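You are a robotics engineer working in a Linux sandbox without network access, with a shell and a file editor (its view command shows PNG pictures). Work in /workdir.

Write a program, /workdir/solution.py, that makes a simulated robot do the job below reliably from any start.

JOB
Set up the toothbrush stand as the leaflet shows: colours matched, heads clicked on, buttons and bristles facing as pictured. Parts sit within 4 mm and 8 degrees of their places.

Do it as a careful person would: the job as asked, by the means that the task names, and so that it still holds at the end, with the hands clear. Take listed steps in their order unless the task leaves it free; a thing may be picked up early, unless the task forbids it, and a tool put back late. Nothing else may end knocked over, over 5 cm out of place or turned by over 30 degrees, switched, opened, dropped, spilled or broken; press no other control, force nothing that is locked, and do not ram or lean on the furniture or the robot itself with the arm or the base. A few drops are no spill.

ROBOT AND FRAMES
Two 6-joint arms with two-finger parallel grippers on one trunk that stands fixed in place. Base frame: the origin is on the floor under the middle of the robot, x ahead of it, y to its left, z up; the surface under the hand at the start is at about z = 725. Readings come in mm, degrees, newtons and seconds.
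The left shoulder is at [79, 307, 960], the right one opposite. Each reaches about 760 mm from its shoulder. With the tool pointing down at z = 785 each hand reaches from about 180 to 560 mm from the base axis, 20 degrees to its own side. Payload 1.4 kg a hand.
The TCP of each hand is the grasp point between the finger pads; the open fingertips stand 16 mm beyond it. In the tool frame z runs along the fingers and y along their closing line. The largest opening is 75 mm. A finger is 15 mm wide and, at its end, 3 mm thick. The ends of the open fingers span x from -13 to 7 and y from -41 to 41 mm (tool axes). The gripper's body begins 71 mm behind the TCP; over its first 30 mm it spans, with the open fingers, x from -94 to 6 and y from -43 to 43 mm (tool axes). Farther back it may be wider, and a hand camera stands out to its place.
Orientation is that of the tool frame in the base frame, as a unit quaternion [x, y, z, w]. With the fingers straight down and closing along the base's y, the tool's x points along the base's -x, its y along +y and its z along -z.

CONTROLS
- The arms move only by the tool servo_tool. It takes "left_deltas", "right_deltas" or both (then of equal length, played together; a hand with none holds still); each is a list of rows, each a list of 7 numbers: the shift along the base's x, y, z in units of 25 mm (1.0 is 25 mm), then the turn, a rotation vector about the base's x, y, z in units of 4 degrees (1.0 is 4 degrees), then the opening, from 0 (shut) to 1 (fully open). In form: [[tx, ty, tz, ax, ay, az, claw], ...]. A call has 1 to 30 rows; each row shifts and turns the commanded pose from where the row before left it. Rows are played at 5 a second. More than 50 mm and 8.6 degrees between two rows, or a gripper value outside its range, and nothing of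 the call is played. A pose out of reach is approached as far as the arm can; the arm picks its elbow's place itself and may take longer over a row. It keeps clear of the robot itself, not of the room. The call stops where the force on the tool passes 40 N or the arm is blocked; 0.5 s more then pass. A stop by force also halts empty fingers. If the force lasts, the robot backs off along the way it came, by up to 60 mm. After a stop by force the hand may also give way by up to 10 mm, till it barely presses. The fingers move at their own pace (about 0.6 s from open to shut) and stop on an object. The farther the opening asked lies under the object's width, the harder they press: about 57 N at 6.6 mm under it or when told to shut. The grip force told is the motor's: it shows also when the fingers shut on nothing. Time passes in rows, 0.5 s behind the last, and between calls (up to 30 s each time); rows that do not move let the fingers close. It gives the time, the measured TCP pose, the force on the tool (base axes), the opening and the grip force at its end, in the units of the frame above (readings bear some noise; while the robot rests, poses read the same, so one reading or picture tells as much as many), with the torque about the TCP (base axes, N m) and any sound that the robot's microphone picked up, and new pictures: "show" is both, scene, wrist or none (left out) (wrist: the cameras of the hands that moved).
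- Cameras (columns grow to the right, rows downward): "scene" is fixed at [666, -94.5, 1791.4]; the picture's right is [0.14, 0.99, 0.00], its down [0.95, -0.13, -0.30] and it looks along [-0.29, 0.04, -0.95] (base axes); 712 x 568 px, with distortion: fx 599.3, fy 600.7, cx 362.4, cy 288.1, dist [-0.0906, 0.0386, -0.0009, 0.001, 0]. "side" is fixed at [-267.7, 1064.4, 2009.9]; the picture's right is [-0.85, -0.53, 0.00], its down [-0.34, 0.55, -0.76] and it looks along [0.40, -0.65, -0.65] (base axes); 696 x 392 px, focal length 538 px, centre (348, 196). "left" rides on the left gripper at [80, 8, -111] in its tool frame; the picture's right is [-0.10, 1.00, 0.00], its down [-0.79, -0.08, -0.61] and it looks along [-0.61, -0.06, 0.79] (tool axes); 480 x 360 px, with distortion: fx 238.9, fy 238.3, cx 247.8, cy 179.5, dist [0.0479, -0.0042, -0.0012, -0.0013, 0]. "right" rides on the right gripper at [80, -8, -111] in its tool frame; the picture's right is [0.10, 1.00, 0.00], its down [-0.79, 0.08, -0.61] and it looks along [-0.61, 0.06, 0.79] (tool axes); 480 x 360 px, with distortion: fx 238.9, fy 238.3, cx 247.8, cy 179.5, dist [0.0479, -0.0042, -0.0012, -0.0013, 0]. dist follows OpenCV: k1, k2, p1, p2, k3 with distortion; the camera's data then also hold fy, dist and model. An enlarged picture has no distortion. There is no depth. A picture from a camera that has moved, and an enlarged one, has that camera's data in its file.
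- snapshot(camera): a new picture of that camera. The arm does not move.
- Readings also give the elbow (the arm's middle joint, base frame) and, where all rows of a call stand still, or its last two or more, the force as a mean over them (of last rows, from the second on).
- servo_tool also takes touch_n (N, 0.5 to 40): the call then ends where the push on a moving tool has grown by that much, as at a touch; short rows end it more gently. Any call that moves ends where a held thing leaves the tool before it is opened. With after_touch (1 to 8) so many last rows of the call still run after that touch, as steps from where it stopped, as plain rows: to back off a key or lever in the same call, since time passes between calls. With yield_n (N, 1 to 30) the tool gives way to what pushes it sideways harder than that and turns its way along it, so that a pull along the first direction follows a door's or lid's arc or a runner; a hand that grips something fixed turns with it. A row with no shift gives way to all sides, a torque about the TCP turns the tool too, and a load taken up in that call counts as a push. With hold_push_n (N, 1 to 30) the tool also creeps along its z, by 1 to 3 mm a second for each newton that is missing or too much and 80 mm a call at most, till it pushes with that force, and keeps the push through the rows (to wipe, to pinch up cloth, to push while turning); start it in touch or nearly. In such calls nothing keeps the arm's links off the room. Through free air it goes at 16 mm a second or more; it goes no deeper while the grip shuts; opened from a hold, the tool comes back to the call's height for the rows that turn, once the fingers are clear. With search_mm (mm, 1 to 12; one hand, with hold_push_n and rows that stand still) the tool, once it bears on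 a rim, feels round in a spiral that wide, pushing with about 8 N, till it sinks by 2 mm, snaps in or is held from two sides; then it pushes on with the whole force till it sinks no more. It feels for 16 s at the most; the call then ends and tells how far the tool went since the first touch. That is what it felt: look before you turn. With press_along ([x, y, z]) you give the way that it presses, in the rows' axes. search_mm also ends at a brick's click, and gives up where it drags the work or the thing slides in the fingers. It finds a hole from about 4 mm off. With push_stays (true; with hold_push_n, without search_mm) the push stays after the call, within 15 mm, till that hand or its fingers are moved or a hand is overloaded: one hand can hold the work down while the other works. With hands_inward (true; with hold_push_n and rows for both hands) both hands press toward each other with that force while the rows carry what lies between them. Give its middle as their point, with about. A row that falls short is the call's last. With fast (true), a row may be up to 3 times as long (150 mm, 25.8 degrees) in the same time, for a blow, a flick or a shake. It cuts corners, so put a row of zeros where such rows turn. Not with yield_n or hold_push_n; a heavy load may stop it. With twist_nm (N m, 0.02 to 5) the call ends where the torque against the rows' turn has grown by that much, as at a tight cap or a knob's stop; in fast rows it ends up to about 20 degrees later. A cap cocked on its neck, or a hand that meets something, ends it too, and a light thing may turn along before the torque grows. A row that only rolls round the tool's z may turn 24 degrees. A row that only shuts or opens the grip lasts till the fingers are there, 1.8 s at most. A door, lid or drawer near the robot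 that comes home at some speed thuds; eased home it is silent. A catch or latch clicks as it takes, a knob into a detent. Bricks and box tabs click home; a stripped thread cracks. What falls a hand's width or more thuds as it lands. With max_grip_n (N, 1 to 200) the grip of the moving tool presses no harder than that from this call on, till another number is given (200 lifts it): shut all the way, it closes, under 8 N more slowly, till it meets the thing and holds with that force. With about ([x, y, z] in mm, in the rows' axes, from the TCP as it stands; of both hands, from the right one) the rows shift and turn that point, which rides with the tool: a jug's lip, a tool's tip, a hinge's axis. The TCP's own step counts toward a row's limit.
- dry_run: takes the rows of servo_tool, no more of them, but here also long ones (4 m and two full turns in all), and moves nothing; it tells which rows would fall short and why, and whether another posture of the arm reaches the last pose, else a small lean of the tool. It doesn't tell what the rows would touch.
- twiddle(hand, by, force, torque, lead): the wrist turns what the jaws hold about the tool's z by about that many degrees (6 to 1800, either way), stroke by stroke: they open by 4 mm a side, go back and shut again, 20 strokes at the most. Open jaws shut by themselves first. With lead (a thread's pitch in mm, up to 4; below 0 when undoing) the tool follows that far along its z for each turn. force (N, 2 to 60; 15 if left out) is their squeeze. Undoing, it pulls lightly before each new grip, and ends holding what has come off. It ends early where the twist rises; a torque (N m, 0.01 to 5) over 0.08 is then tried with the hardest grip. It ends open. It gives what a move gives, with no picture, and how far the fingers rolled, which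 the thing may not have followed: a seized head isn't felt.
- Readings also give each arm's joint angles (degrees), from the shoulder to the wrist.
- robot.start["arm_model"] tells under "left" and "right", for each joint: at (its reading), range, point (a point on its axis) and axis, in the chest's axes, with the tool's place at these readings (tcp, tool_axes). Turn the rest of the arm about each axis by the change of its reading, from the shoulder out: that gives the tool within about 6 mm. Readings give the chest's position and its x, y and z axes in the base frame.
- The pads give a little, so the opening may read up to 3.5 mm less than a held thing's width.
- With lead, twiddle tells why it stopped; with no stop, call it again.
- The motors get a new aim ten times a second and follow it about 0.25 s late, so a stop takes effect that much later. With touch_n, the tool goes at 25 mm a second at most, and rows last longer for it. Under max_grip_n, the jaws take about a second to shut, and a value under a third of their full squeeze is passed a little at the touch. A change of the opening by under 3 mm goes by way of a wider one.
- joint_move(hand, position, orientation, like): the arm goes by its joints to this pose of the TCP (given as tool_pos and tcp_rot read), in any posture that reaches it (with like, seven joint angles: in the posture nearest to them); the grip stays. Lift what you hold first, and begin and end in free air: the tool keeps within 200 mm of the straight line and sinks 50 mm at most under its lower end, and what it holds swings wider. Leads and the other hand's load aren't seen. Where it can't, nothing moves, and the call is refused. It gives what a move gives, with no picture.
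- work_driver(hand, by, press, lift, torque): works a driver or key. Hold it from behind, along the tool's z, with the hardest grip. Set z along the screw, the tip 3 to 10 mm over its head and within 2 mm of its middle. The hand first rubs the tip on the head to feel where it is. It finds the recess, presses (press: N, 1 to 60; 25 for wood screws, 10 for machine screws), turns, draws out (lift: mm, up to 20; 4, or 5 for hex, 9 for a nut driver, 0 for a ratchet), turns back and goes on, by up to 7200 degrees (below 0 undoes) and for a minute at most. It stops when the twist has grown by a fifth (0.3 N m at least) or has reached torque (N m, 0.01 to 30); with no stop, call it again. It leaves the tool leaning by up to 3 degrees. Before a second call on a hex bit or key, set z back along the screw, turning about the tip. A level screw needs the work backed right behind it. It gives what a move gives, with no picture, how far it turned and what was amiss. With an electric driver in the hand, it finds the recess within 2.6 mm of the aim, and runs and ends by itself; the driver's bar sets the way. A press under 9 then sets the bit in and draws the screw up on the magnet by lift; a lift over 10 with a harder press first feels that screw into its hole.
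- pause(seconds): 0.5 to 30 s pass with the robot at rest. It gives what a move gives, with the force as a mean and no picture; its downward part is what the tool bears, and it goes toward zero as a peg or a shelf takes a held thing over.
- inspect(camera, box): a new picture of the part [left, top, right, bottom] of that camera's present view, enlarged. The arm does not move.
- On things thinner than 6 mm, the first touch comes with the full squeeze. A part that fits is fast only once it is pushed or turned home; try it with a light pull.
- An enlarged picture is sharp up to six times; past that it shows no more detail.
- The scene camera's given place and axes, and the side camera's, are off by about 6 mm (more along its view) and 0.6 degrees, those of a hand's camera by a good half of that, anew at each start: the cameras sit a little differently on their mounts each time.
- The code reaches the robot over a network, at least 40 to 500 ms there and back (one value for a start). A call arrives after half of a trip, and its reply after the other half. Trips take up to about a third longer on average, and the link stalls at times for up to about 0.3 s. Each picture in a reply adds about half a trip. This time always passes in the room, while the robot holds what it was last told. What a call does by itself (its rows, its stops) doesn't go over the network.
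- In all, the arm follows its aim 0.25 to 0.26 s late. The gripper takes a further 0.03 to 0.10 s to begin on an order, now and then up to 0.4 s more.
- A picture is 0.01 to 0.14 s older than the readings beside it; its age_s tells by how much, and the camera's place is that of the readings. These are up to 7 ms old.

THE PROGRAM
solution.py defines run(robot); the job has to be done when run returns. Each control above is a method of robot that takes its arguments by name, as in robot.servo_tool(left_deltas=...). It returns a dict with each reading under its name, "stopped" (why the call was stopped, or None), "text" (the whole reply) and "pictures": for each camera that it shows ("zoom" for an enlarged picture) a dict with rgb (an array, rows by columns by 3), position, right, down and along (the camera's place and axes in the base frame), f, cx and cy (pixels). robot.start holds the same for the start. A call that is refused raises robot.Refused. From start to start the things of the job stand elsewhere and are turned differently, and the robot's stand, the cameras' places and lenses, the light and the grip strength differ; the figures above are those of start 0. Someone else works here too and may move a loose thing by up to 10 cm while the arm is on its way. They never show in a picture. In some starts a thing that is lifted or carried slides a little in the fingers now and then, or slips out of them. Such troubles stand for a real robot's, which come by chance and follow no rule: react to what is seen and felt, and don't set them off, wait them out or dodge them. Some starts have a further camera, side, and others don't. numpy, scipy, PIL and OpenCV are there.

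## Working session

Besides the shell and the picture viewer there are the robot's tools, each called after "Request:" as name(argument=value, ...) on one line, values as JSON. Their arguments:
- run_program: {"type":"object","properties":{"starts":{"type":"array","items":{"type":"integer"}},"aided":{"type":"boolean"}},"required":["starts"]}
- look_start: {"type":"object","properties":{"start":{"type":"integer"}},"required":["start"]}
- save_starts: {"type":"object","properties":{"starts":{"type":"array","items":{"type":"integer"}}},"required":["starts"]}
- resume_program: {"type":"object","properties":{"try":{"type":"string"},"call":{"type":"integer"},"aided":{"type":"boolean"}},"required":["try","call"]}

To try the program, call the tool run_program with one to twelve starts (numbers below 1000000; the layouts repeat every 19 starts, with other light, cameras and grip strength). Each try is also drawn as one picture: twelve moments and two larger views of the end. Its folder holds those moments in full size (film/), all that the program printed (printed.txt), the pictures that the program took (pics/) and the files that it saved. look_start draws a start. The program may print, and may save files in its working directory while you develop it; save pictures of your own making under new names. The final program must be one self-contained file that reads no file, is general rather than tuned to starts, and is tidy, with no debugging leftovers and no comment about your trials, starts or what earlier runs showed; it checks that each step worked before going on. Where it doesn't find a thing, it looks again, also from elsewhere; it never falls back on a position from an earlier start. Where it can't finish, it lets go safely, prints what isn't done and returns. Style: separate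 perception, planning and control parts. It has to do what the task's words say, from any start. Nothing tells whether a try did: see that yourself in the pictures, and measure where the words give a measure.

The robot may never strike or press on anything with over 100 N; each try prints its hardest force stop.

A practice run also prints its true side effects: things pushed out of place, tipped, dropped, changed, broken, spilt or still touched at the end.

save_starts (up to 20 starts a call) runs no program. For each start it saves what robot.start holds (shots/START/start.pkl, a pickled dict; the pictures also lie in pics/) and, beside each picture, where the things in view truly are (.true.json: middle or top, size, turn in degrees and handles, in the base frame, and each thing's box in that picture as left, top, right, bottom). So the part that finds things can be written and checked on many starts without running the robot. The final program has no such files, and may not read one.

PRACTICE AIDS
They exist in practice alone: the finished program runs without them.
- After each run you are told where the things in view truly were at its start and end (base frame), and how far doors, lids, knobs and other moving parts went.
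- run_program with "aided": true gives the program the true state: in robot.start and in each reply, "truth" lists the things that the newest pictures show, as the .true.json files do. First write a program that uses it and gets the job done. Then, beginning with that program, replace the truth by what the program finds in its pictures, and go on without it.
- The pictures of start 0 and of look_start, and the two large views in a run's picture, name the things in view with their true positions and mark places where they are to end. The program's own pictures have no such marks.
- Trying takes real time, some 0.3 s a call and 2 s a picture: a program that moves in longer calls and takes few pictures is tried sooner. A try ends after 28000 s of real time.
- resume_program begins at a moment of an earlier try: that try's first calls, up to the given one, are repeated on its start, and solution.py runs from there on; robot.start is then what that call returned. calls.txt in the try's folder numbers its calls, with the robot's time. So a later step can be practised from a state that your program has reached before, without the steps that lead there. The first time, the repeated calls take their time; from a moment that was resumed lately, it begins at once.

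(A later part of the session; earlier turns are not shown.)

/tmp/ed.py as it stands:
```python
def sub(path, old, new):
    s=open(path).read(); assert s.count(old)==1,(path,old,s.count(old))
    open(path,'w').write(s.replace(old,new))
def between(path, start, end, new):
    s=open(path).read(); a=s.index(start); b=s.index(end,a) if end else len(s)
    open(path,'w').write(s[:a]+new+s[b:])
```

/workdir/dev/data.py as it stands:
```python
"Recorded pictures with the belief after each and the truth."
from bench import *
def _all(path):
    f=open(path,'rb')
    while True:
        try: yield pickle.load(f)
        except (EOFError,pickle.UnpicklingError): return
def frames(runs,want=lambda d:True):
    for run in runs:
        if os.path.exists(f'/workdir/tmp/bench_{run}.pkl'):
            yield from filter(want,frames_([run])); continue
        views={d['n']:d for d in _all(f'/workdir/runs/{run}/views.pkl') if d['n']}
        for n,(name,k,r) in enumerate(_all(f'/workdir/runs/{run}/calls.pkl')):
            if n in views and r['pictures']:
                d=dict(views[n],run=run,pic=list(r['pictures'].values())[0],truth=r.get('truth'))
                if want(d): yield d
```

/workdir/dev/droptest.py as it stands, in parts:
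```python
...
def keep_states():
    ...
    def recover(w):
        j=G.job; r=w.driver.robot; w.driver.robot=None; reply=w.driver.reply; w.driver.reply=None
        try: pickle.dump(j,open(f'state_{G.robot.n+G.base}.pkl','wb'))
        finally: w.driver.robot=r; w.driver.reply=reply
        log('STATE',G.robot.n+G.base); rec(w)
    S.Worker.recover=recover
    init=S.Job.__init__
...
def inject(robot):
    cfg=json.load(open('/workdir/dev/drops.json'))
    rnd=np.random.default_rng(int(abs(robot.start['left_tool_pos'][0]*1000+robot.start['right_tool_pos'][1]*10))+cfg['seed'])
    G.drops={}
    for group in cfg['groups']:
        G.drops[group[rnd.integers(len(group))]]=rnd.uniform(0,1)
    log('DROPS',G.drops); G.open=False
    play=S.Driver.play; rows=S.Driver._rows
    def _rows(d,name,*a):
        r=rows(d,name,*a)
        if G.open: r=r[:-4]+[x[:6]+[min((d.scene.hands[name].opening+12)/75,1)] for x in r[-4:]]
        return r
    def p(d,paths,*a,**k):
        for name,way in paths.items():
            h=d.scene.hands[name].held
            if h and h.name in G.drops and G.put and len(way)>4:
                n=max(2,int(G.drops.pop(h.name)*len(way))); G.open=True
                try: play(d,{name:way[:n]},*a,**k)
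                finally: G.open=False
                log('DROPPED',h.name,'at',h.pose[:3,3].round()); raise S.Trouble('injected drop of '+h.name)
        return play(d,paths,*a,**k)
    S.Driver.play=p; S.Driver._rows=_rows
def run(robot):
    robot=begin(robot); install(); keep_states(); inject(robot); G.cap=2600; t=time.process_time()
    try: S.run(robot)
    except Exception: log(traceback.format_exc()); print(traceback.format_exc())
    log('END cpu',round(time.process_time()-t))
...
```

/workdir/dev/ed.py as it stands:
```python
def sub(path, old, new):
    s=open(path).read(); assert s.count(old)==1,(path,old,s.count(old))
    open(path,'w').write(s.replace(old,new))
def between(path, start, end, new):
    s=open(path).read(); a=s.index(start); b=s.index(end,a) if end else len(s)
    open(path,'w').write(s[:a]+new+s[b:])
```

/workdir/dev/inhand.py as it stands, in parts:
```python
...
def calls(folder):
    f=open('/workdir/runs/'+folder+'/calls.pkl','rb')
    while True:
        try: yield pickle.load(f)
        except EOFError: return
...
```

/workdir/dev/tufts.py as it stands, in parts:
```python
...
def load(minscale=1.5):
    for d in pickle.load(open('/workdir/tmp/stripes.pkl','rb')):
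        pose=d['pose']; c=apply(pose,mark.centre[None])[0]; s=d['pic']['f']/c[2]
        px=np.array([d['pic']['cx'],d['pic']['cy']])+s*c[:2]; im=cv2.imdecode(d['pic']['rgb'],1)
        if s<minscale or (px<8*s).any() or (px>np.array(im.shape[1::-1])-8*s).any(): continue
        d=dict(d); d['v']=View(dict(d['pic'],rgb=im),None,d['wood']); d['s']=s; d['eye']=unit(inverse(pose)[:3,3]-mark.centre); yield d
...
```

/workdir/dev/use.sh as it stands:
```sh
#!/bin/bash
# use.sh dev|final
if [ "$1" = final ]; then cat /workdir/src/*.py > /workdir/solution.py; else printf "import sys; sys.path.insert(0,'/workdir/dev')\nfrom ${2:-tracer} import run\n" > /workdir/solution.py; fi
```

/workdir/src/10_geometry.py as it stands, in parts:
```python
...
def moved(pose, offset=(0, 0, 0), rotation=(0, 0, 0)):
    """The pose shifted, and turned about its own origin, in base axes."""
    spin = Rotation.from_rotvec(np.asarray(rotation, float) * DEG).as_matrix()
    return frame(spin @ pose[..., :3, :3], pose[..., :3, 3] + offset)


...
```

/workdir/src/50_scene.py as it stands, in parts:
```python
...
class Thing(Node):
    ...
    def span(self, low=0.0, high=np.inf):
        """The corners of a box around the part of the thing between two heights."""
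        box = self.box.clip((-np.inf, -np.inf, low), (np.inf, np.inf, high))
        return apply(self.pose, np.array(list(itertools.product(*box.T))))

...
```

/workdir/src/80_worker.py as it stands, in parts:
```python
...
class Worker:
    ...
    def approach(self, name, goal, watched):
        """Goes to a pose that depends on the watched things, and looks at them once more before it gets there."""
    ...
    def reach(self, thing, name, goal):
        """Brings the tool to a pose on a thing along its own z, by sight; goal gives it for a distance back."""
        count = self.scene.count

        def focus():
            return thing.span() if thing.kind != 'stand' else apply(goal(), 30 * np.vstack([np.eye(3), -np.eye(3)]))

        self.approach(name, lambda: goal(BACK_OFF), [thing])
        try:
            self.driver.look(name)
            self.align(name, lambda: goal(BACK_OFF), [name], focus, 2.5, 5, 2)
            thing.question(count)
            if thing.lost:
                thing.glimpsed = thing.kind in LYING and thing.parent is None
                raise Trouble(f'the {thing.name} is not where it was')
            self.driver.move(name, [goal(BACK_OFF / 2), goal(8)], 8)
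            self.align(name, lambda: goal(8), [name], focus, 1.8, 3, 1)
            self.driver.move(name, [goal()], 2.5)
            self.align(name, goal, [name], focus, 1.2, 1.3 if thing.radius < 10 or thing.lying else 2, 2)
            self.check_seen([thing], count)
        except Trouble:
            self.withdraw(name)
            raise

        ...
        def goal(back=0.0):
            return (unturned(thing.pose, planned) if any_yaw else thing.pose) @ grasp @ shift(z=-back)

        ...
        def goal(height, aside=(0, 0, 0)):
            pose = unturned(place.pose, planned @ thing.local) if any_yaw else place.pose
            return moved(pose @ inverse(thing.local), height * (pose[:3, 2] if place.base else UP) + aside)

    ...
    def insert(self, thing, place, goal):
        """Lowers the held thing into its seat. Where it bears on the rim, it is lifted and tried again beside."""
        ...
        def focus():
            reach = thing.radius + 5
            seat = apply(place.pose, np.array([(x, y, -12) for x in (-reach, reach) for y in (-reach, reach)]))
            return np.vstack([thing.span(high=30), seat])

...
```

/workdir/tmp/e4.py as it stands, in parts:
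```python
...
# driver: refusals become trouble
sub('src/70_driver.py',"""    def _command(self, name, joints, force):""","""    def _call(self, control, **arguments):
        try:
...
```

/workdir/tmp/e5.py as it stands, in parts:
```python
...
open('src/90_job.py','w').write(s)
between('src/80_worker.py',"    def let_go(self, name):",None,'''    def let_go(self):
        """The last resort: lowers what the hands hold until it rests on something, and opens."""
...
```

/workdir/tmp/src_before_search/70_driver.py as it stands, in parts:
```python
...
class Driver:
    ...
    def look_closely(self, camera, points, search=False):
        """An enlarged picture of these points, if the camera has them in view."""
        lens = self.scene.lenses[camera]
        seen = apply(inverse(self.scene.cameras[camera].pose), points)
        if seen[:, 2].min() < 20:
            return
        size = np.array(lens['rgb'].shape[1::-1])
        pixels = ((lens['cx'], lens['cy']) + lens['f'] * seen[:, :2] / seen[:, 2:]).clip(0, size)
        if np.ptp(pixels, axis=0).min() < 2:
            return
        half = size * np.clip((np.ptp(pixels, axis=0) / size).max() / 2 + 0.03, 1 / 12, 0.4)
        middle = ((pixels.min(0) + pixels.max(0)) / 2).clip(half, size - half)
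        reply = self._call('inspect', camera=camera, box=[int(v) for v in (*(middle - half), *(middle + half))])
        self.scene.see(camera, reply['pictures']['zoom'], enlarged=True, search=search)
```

View /workdir/tmp/v.png

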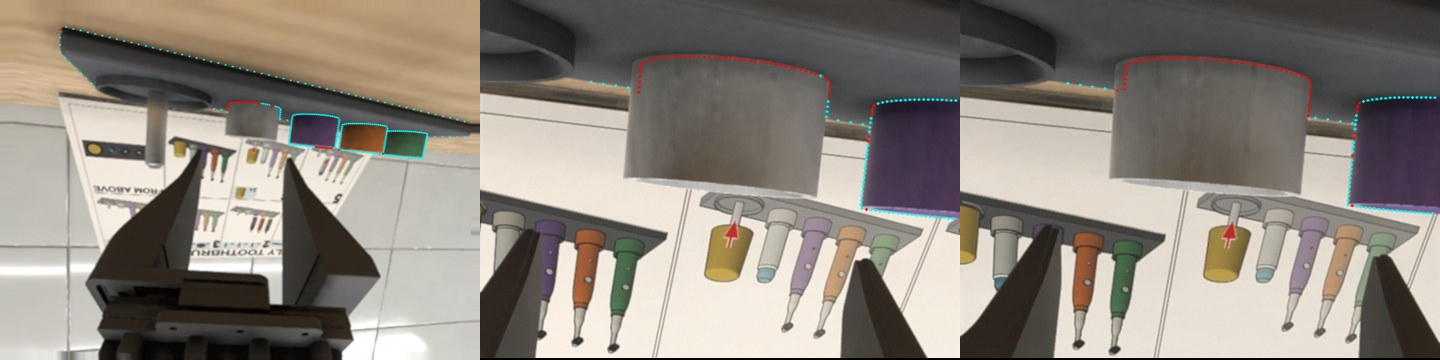

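```bash
cd /workdir; python3 - <<'E'
import sys; sys.path.insert(0,'dev')
from ed import *
f='src/80_worker.py'
between(f,"        count = self.scene.count\n\n        def focus():\n            return thing.span() if","        self.approach(name, lambda: goal(BACK_OFF)","        count, focus = self.scene.count, thing.span\n")
f='src/70_driver.py'
sub(f,"        if seen[:, 2].min() < 20:","        if seen[:, 2].max() < 20:")
sub(f,"seen[:, :2] / seen[:, 2:]).clip(0, size)","seen[:, :2] / seen[:, 2:].clip(20, None)).clip(0, size)")
E
python3 - <<'E'
import sys; sys.path.insert(0,'/workdir/dev')
from data import *
from data import _all
for run,n0 in (('010_start0',216),('011_start0',29),('013_start30',336),('015_start38',337)):
    for n,(name,k,r) in enumerate(_all(f'/workdir/runs/{run}/calls.pkl')):
        if n==n0: print(run,'hand',r.get('right_tool_pos'),r.get('right_width'))
        if n0<n<n0+12 and r.get('truth'):
            T=r['truth']; T=T['things'] if isinstance(T,dict) else T
            h=[(x['centre'],x['tilt']) for x in T if x['name']=='brush head']
            if len(h)==3: print('  ',n,h,[(x['centre'],x['yaw']) for x in T if x['name']=='toothbrush stand']); break
E
grep -n -i "left the tool" runs/016_start101/calls.txt | head; sed -n 1,5p runs/016_start101/printed.txt
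```

```text
010_start0 hand [470.2, -204.2, 961.5] 0.0
   217 [([302.0, -425.0, 732.0], 91), ([345.0, -336.0, 732.0], 91), ([451.0, -420.0, 768.0], 0)] [([377.0, -76.0, 755.0], -78.0)]
011_start0 hand [447.8, -320.8, 946.0] 0.0
   30 [([500.0, -339.0, 732.0], 91), ([439.0, -371.0, 768.0], 0), ([439.0, -421.0, 768.0], 0)] [([377.0, -76.0, 755.0], -78.0)]
013_start30 hand [521.6, -93.2, 843.3] 0.0
   337 [([375.0, 35.0, 903.0], 0), ([502.0, -115.0, 732.0], 91), ([556.0, -251.0, 768.0], 0)] [([490.0, 61.0, 755.0], 12.0)]
015_start38 hand [443.3, -196.4, 883.2] 0.2
   338 [([351.0, 39.0, 903.0], 0), ([362.0, -16.0, 903.0], 0), ([454.0, -261.0, 760.0], 0)] [([377.0, -76.0, 755.0], -78.0)]
Trouble: the orange handle is no longer in the fingers.
Traceback (most recent call last):
  File "solution.py", line 2379, in persist
    if act():
       ~~~^^
```

```bash
cd /workdir; python3 - <<'E'
import sys; sys.path.insert(0,'dev')
from ed import *
sub('dev/droptest.py',"        if G.open: r=r[:-4]+[x[:6]+[min((d.scene.hands[name].opening+12)/75,1)] for x in r[-4:]]\n","""        if G.open and d.scene.hands[name].held.kind=='head':
            a=rnd.uniform(0,7); w=[float(1.7*np.cos(a)),float(1.7*np.sin(a)),0.]; c=r[-1][6]
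            r=r[:-1]+[[0,0,.4]+w+[c]]*4+[[0.]*6+[c]]+[[0.]*6+[.4]]*3+[[0,0,.4]+[-x for x in w]+[.4]]*4; d.aim[name]=moved(d.aim[name],(0,0,80))
        elif G.open: r=r[:-4]+[x[:6]+[min((d.scene.hands[name].opening+12)/75,1)] for x in r[-4:]]
""")
sub('dev/droptest.py',"rnd.uniform(0,1)","rnd.uniform(0.3,0.9)")
sub('dev/droptest.py',"        j=G.job;","        j=G.job\n        for t in j.things.values(): t.kept,t.clues=t.clues,[]\n        kept={t:t.__dict__.pop('kept') for t in j.things.values()}\n        pass;")
sub('dev/droptest.py',"        finally: w.driver.robot=r; w.driver.reply=reply\n","        finally: w.driver.robot=r; w.driver.reply=reply\n        for t in kept: t.clues=kept[t]\n")
sub('dev/droptest.py',"G.cap=2600","G.cap=2300")
E
echo '{"seed":1,"groups":[["green handle","orange handle","purple handle"],["first head"],["second head","third head"],["dispenser","beaker"]]}' > dev/drops.json; dev/use.sh dev droptest; sed -n 4,16p dev/droptest.py; rm -rf runs/017*/ov runs/01[2-5]*/ov; cd tmp; python3 -c "
import sys; sys.path.insert(0,'/workdir/dev')
from load import *
import pickle
for n in (0,5,11,23):
    s=pickle.load(open(f'/workdir/shots/{n}/start.pkl','rb'))
    w=Worker(types.SimpleNamespace(start=s)); print([t.name for t in w.scene.things.values() if t.lost])
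"
```

```text
def keep_states():
    rec=S.Worker.recover
    def recover(w):
        j=G.job
        for t in j.things.values(): t.kept,t.clues=t.clues,[]
        kept={t:t.__dict__.pop('kept') for t in j.things.values()}
        pass; r=w.driver.robot; w.driver.robot=None; reply=w.driver.reply; w.driver.reply=None
        try: pickle.dump(j,open(f'state_{G.robot.n+G.base}.pkl','wb'))
        finally: w.driver.robot=r; w.driver.reply=reply
        for t in kept: t.clues=kept[t]
        log('STATE',G.robot.n+G.base); rec(w)
    S.Worker.recover=recover
    init=S.Job.__init__
['green handle', 'leaflet']
['leaflet']
['orange ring', 'leaflet']
['leaflet']
```

Request:
run_program(starts=[107,108,109,110], aided=true)

```text
start 107: the program ran to its end; ended at 2286 s after 901 calls; force stops 0; side effects: none; picture: runs/018_start107/film.png
truly, at the start (base frame, mm): toothbrush stand middle [492.0, -55.0, 755.0], turned -95.0 degrees; toothbrush handle middle [297.0, 132.0, 805.0], turned -84.0 degrees; marker ring middle [249.0, -82.0, 729.0], turned -6.0 degrees; toothbrush handle middle [283.0, 261.0, 805.0], turned -84.0 degrees; marker ring middle [313.0, -407.0, 729.0], turned 49.0 degrees; toothbrush handle middle [290.0, 197.0, 805.0], turned -84.0 degrees; marker ring middle [390.0, 0.0, 729.0], turned 87.0 degrees; toothpaste dispenser middle [480.0, 166.0, 783.0], turned -122.0 degrees; rinsing beaker middle [502.0, -325.0, 763.0], turned 122.0 degrees; brush head middle [309.0, -188.0, 768.0], turned -96.0 degrees; brush head middle [303.0, -238.0, 768.0], turned -96.0 degrees; brush head middle [298.0, -288.0, 768.0], turned -96.0 degrees; handle holder middle [290.0, 197.0, 735.0], turned -84.0 degrees; brush head rack middle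 [278.0, -235.0, 736.0], turned -96.0 degrees; leaflet middle [758.0, -49.0, 858.0], turned -96.0 degrees
truly, at the end (base frame, mm): toothbrush stand middle [436.0, -95.0, 755.0], turned -100.0 degrees; toothbrush handle middle [455.0, 21.0, 811.0], turned -99.0 degrees; marker ring middle [456.0, 21.0, 863.0], turned 17.0 degrees; toothbrush handle middle [446.0, -34.0, 811.0], turned -101.0 degrees; marker ring middle [447.0, -34.0, 863.0], turned 99.0 degrees; toothbrush handle middle [438.0, -88.0, 811.0], turned -100.0 degrees; marker ring middle [437.0, -89.0, 863.0], turned 27.0 degrees; toothpaste dispenser middle [428.0, -142.0, 795.0], turned -160.0 degrees; rinsing beaker middle [409.0, -207.0, 780.0], turned 167.0 degrees; brush head middle [453.0, 21.0, 903.0], turned -102.0 degrees; brush head middle [443.0, -33.0, 903.0], turned -100.0 degrees; brush head middle [381.0, -211.0, 744.0], turned -16.0 degrees; brush head rack middle [278.0, -235.0, 736.0], turned -96.0 degrees; handle holder middle [289.0, 195.0, 735.0], turned -84.0 degrees
Trouble: injected drop of green handle.
Trouble: injected drop of first head.
Trouble: injected drop of third head.
Trouble: the third head is not to be found.
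Trouble: the third head is not to be found.
Trouble: injected drop of dispenser.
Trouble: the work has shifted.
Trouble: the work has shifted.
Trouble: no place for the beaker.
Trouble: no place for the beaker.
Trouble: no place for the beaker.
Trouble: no place for the beaker.
Trouble: no place for the beaker.
Trouble: no place for the beaker.
Trouble: no place for the beaker.
Trouble: no place for the beaker.
Trouble: the arm fell short of its way.
Not done: third head, beaker.

start 108: the program ran to its end; ended at 2307 s after 952 calls; force stops 0; side effects: none; picture: runs/018_start108/film.png
truly, at the start (base frame, mm): toothbrush stand middle [584.0, 122.0, 755.0], turned 122.0 degrees; toothbrush handle middle [339.0, 269.0, 805.0], turned -106.0 degrees; marker ring middle [353.0, 7.0, 729.0], turned 84.0 degrees; toothbrush handle middle [375.0, 394.0, 805.0], turned -106.0 degrees; marker ring middle [696.0, -97.0, 729.0], turned -164.0 degrees; toothbrush handle middle [357.0, 331.0, 805.0], turned -106.0 degrees; marker ring middle [418.0, -195.0, 737.0], turned 57.0 degrees; toothpaste dispenser middle [509.0, 415.0, 783.0], turned -127.0 degrees; rinsing beaker middle [402.0, 159.0, 763.0], turned -72.0 degrees; brush head middle [487.0, -115.0, 768.0], turned -94.0 degrees; brush head middle [483.0, -165.0, 768.0], turned -94.0 degrees; brush head middle [479.0, -215.0, 768.0], turned -94.0 degrees; handle holder middle [357.0, 331.0, 735.0], turned -106.0 degrees; brush head rack middle [458.0, -163.0, 736.0], turned -94.0 degrees
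truly, at the end (base frame, mm): toothbrush stand middle [365.0, 4.0, 755.0], turned -107.0 degrees; toothbrush handle middle [398.0, 115.0, 811.0], turned -81.0 degrees; marker ring middle [398.0, 115.0, 863.0], turned 101.0 degrees; toothbrush handle middle [382.0, 64.0, 811.0], turned -117.0 degrees; marker ring middle [382.0, 64.0, 863.0], turned -147.0 degrees; toothbrush handle middle [368.0, 11.0, 811.0], turned -109.0 degrees; marker ring middle [368.0, 11.0, 863.0], turned 131.0 degrees; toothpaste dispenser middle [352.0, -42.0, 795.0], turned -27.0 degrees; rinsing beaker middle [471.0, -12.0, 752.0], turned 151.0 degrees; brush head middle [395.0, 116.0, 903.0], turned -106.0 degrees; brush head middle [379.0, 65.0, 903.0], turned -107.0 degrees; brush head middle [365.0, 12.0, 903.0], turned -107.0 degrees; handle holder middle [355.0, 331.0, 735.0], turned -106.0 degrees; leaflet middle [824.0, 150.0, 858.0], turned -90.0 degrees
    if ready and thing not in self.given_up and not self.persist(lambda: self.advance(thing)):
                                                    ~~~~~~~~~~~~^^^^^^^^^^^^^^^^^^^^^^^^^^^^^
  File "/workdir/src/90_job.py", line 149, in persist
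    if not act():
           ~~~^^
  File "/workdir/src/90_job.py", line 190, in <lambda>
    if ready and thing not in self.given_up and not self.persist(lambda: self.advance(thing)):
                                                                         ~~~~~~~~~~~~^^^^^^^
  File "/workdir/src/90_job.py", line 137, in advance
    self.carry(thing, seat)
    ~~~~~~~~~~^^^^^^^^^^^^^
  File "/workdir/src/90_job.py", line 102, in carry
    self.worker.take(thing, *taking)
    ~~~~~~~~~~~~~~~~^^^^^^^^^^^^^^^^
  File "/workdir/dev/tracer.py", line 8, in g
    try: r=f(self,*a,**k)
           ~^^^^^^^^^^^^^
  File "/workdir/src/80_worker.py", line 212, in take
    self.grasp(thing, name, grasp)
    ~~~~~~~~~~^^^^^^^^^^^^^^^^^^^^
  File "/workdir/dev/tracer.py", line 8, in g
    try: r=f(self,*a,**k)
           ~^^^^^^^^^^^^^
  File "/workdir/src/80_worker.py", line 201, in grasp
    self.reach(thing, name, goal)
    ~~~~~~~~~~^^^^^^^^^^^^^^^^^^^
  File "/workdir/src/80_worker.py", line 175, in reach
    self.approach(name, lambda: goal(BACK_OFF), [thing])
    ~~~~~~~~~~~~~^^^^^^^^^^^^^^^^^^^^^^^^^^^^^^^^^^^^^^^
  File "/workdir/dev/tracer.py", line 8, in g
    try: r=f(self,*a,**k)
           ~^^^^^^^^^^^^^
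  File "/workdir/src/80_worker.py", line 65, in approach
    self.make_room(name, pose)
    ~~~~~~~~~~~~~~^^^^^^^^^^^^
  File "/workdir/src/80_worker.py", line 58, in make_room
    self.park(other.name)
    ~~~~~~~~~^^^^^^^^^^^^
  File "/workdir/src/80_worker.py", line 51, in park
    self.driver.play({name: self.way(name, posture(name, *PARKED))})
    ~~~~~~~~~~~~~~~~^^^^^^^^^^^^^^^^^^^^^^^^^^^^^^^^^^^^^^^^^^^^^^^^
  File "/workdir/dev/droptest.py", line 42, in p
    return play(d,paths,*a,**k)
  File "/workdir/src/70_driver.py", line 59, in play
    self.reply = self._call('servo_tool', **deltas, **options)
                 ~~~~~~~~~~^^^^^^^^^^^^^^^^^^^^^^^^^^^^^^^^^^^
  File "/workdir/src/70_driver.py", line 25, in _call
    return getattr(self.robot, control)(**arguments)
           ~~~~~~~~~~~~~~~~~~~~~~~~~~~~^^^^^^^^^^^^^
  File "/workdir/dev/harness.py", line 14, in call
    if s.clock>G.cap: raise RuntimeError('dev time cap')
                      ^^^^^^^^^^^^^^^^^^^^^^^^^^^^^^^^^^
RuntimeError: dev time cap

start 109: the program ran to its end; ended at 1584 s after 744 calls; force stops 0; side effects: none; picture: runs/018_start109/film.png
truly, at the start (base frame, mm): toothbrush stand middle [603.0, 3.0, 755.0], turned 15.0 degrees; toothbrush handle middle [432.0, 196.0, 805.0], turned -95.0 degrees; marker ring middle [525.0, -407.0, 729.0], turned -18.0 degrees; toothbrush handle middle [443.0, 325.0, 805.0], turned -95.0 degrees; marker ring middle [768.0, -346.0, 729.0], turned 80.0 degrees; toothbrush handle middle [437.0, 261.0, 805.0], turned -95.0 degrees; marker ring middle [556.0, -366.0, 729.0], turned 102.0 degrees; toothpaste dispenser middle [564.0, 234.0, 783.0], turned -67.0 degrees; rinsing beaker middle [642.0, -213.0, 763.0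], turned -41.0 degrees; brush head middle [474.0, -181.0, 768.0], turned -74.0 degrees; brush head middle [488.0, -229.0, 768.0], turned -74.0 degrees; brush head middle [502.0, -277.0, 768.0], turned -74.0 degrees; handle holder middle [437.0, 261.0, 735.0], turned -95.0 degrees; brush head rack middle [464.0, -236.0, 736.0], turned -74.0 degrees
truly, at the end (base frame, mm): toothbrush stand middle [521.0, -53.0, 755.0], turned -33.0 degrees; toothbrush handle middle [423.0, 11.0, 811.0], turned -34.0 degrees; marker ring middle [423.0, 12.0, 863.0], turned 50.0 degrees; toothbrush handle middle [468.0, -19.0, 811.0], turned -89.0 degrees; marker ring middle [468.0, -18.0, 863.0], turned 71.0 degrees; toothbrush handle middle [514.0, -48.0, 811.0], turned -34.0 degrees; marker ring middle [514.0, -49.0, 863.0], turned 134.0 degrees; toothpaste dispenser middle [561.0, -79.0, 795.0], turned -39.0 degrees; rinsing beaker middle [616.0, -115.0, 775.0], turned -49.0 degrees; brush head middle [422.0, 9.0, 903.0], turned -34.0 degrees; brush head middle [467.0, -21.0, 903.0], turned -33.0 degrees; brush head middle [513.0, -51.0, 903.0], turned -34.0 degrees; handle holder middle [436.0, 261.0, 735.0], turned -95.0 degrees
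Trouble: injected drop of purple handle.
Trouble: the work has shifted.
Trouble: injected drop of first head.
Trouble: injected drop of second head.
Trouble: injected drop of beaker.
Trouble: a pose is out of the right arm's reach.
The stand is set up.

start 110: the program ran to its end; ended at 1975 s after 778 calls; force stops 0; side effects: none; picture: runs/018_start110/film.png
truly, at the start (base frame, mm): toothbrush stand middle [440.0, -96.0, 755.0], turned -76.0 degrees; toothbrush handle middle [324.0, 129.0, 805.0], turned -86.0 degrees; marker ring middle [281.0, -247.0, 729.0], turned 56.0 degrees; toothbrush handle middle [315.0, 258.0, 805.0], turned -86.0 degrees; marker ring middle [535.0, -474.0, 729.0], turned 29.0 degrees; toothbrush handle middle [320.0, 193.0, 805.0], turned -86.0 degrees; marker ring middle [550.0, -94.0, 729.0], turned 98.0 degrees; toothpaste dispenser middle [668.0, 162.0, 783.0], turned -52.0 degrees; rinsing beaker middle [598.0, -366.0, 763.0], turned 63.0 degrees; brush head middle [447.0, -313.0, 768.0], turned -103.0 degrees; brush head middle [436.0, -362.0, 768.0], turned -103.0 degrees; brush head middle [424.0, -411.0, 768.0], turned -103.0 degrees; handle holder middle [320.0, 193.0, 735.0], turned -86.0 degrees; brush head rack middle [411.0, -356.0, 736.0], turned -103.0 degrees
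truly, at the end (base frame, mm): toothbrush stand middle [440.0, -96.0, 755.0], turned -76.0 degrees; toothbrush handle middle [411.0, 17.0, 811.0], turned 177.0 degrees; marker ring middle [410.0, 17.0, 863.0], turned -58.0 degrees; toothbrush handle middle [424.0, -36.0, 811.0], turned -97.0 degrees; marker ring middle [424.0, -36.0, 863.0], turned 65.0 degrees; toothbrush handle middle [437.0, -89.0, 811.0], turned -75.0 degrees; marker ring middle [437.0, -88.0, 863.0], turned 100.0 degrees; toothpaste dispenser middle [452.0, -141.0, 795.0], turned -178.0 degrees; rinsing beaker middle [467.0, -205.0, 775.0], turned 44.0 degrees; brush head middle [408.0, 17.0, 903.0], turned -76.0 degrees; brush head middle [421.0, -36.0, 903.0], turned -76.0 degrees; brush head middle [435.0, -89.0, 903.0], turned -75.0 degrees; brush head rack middle [411.0, -356.0, 736.0], turned -104.0 degrees; handle holder middle [320.0, 192.0, 735.0], turned -86.0 degrees
Trouble: injected drop of orange handle.
Trouble: the work has shifted.
Trouble: injected drop of first head.
Trouble: the work has shifted.
Trouble: injected drop of second head.
Trouble: the work has shifted.
Trouble: injected drop of dispenser.
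The stand is set up.
```

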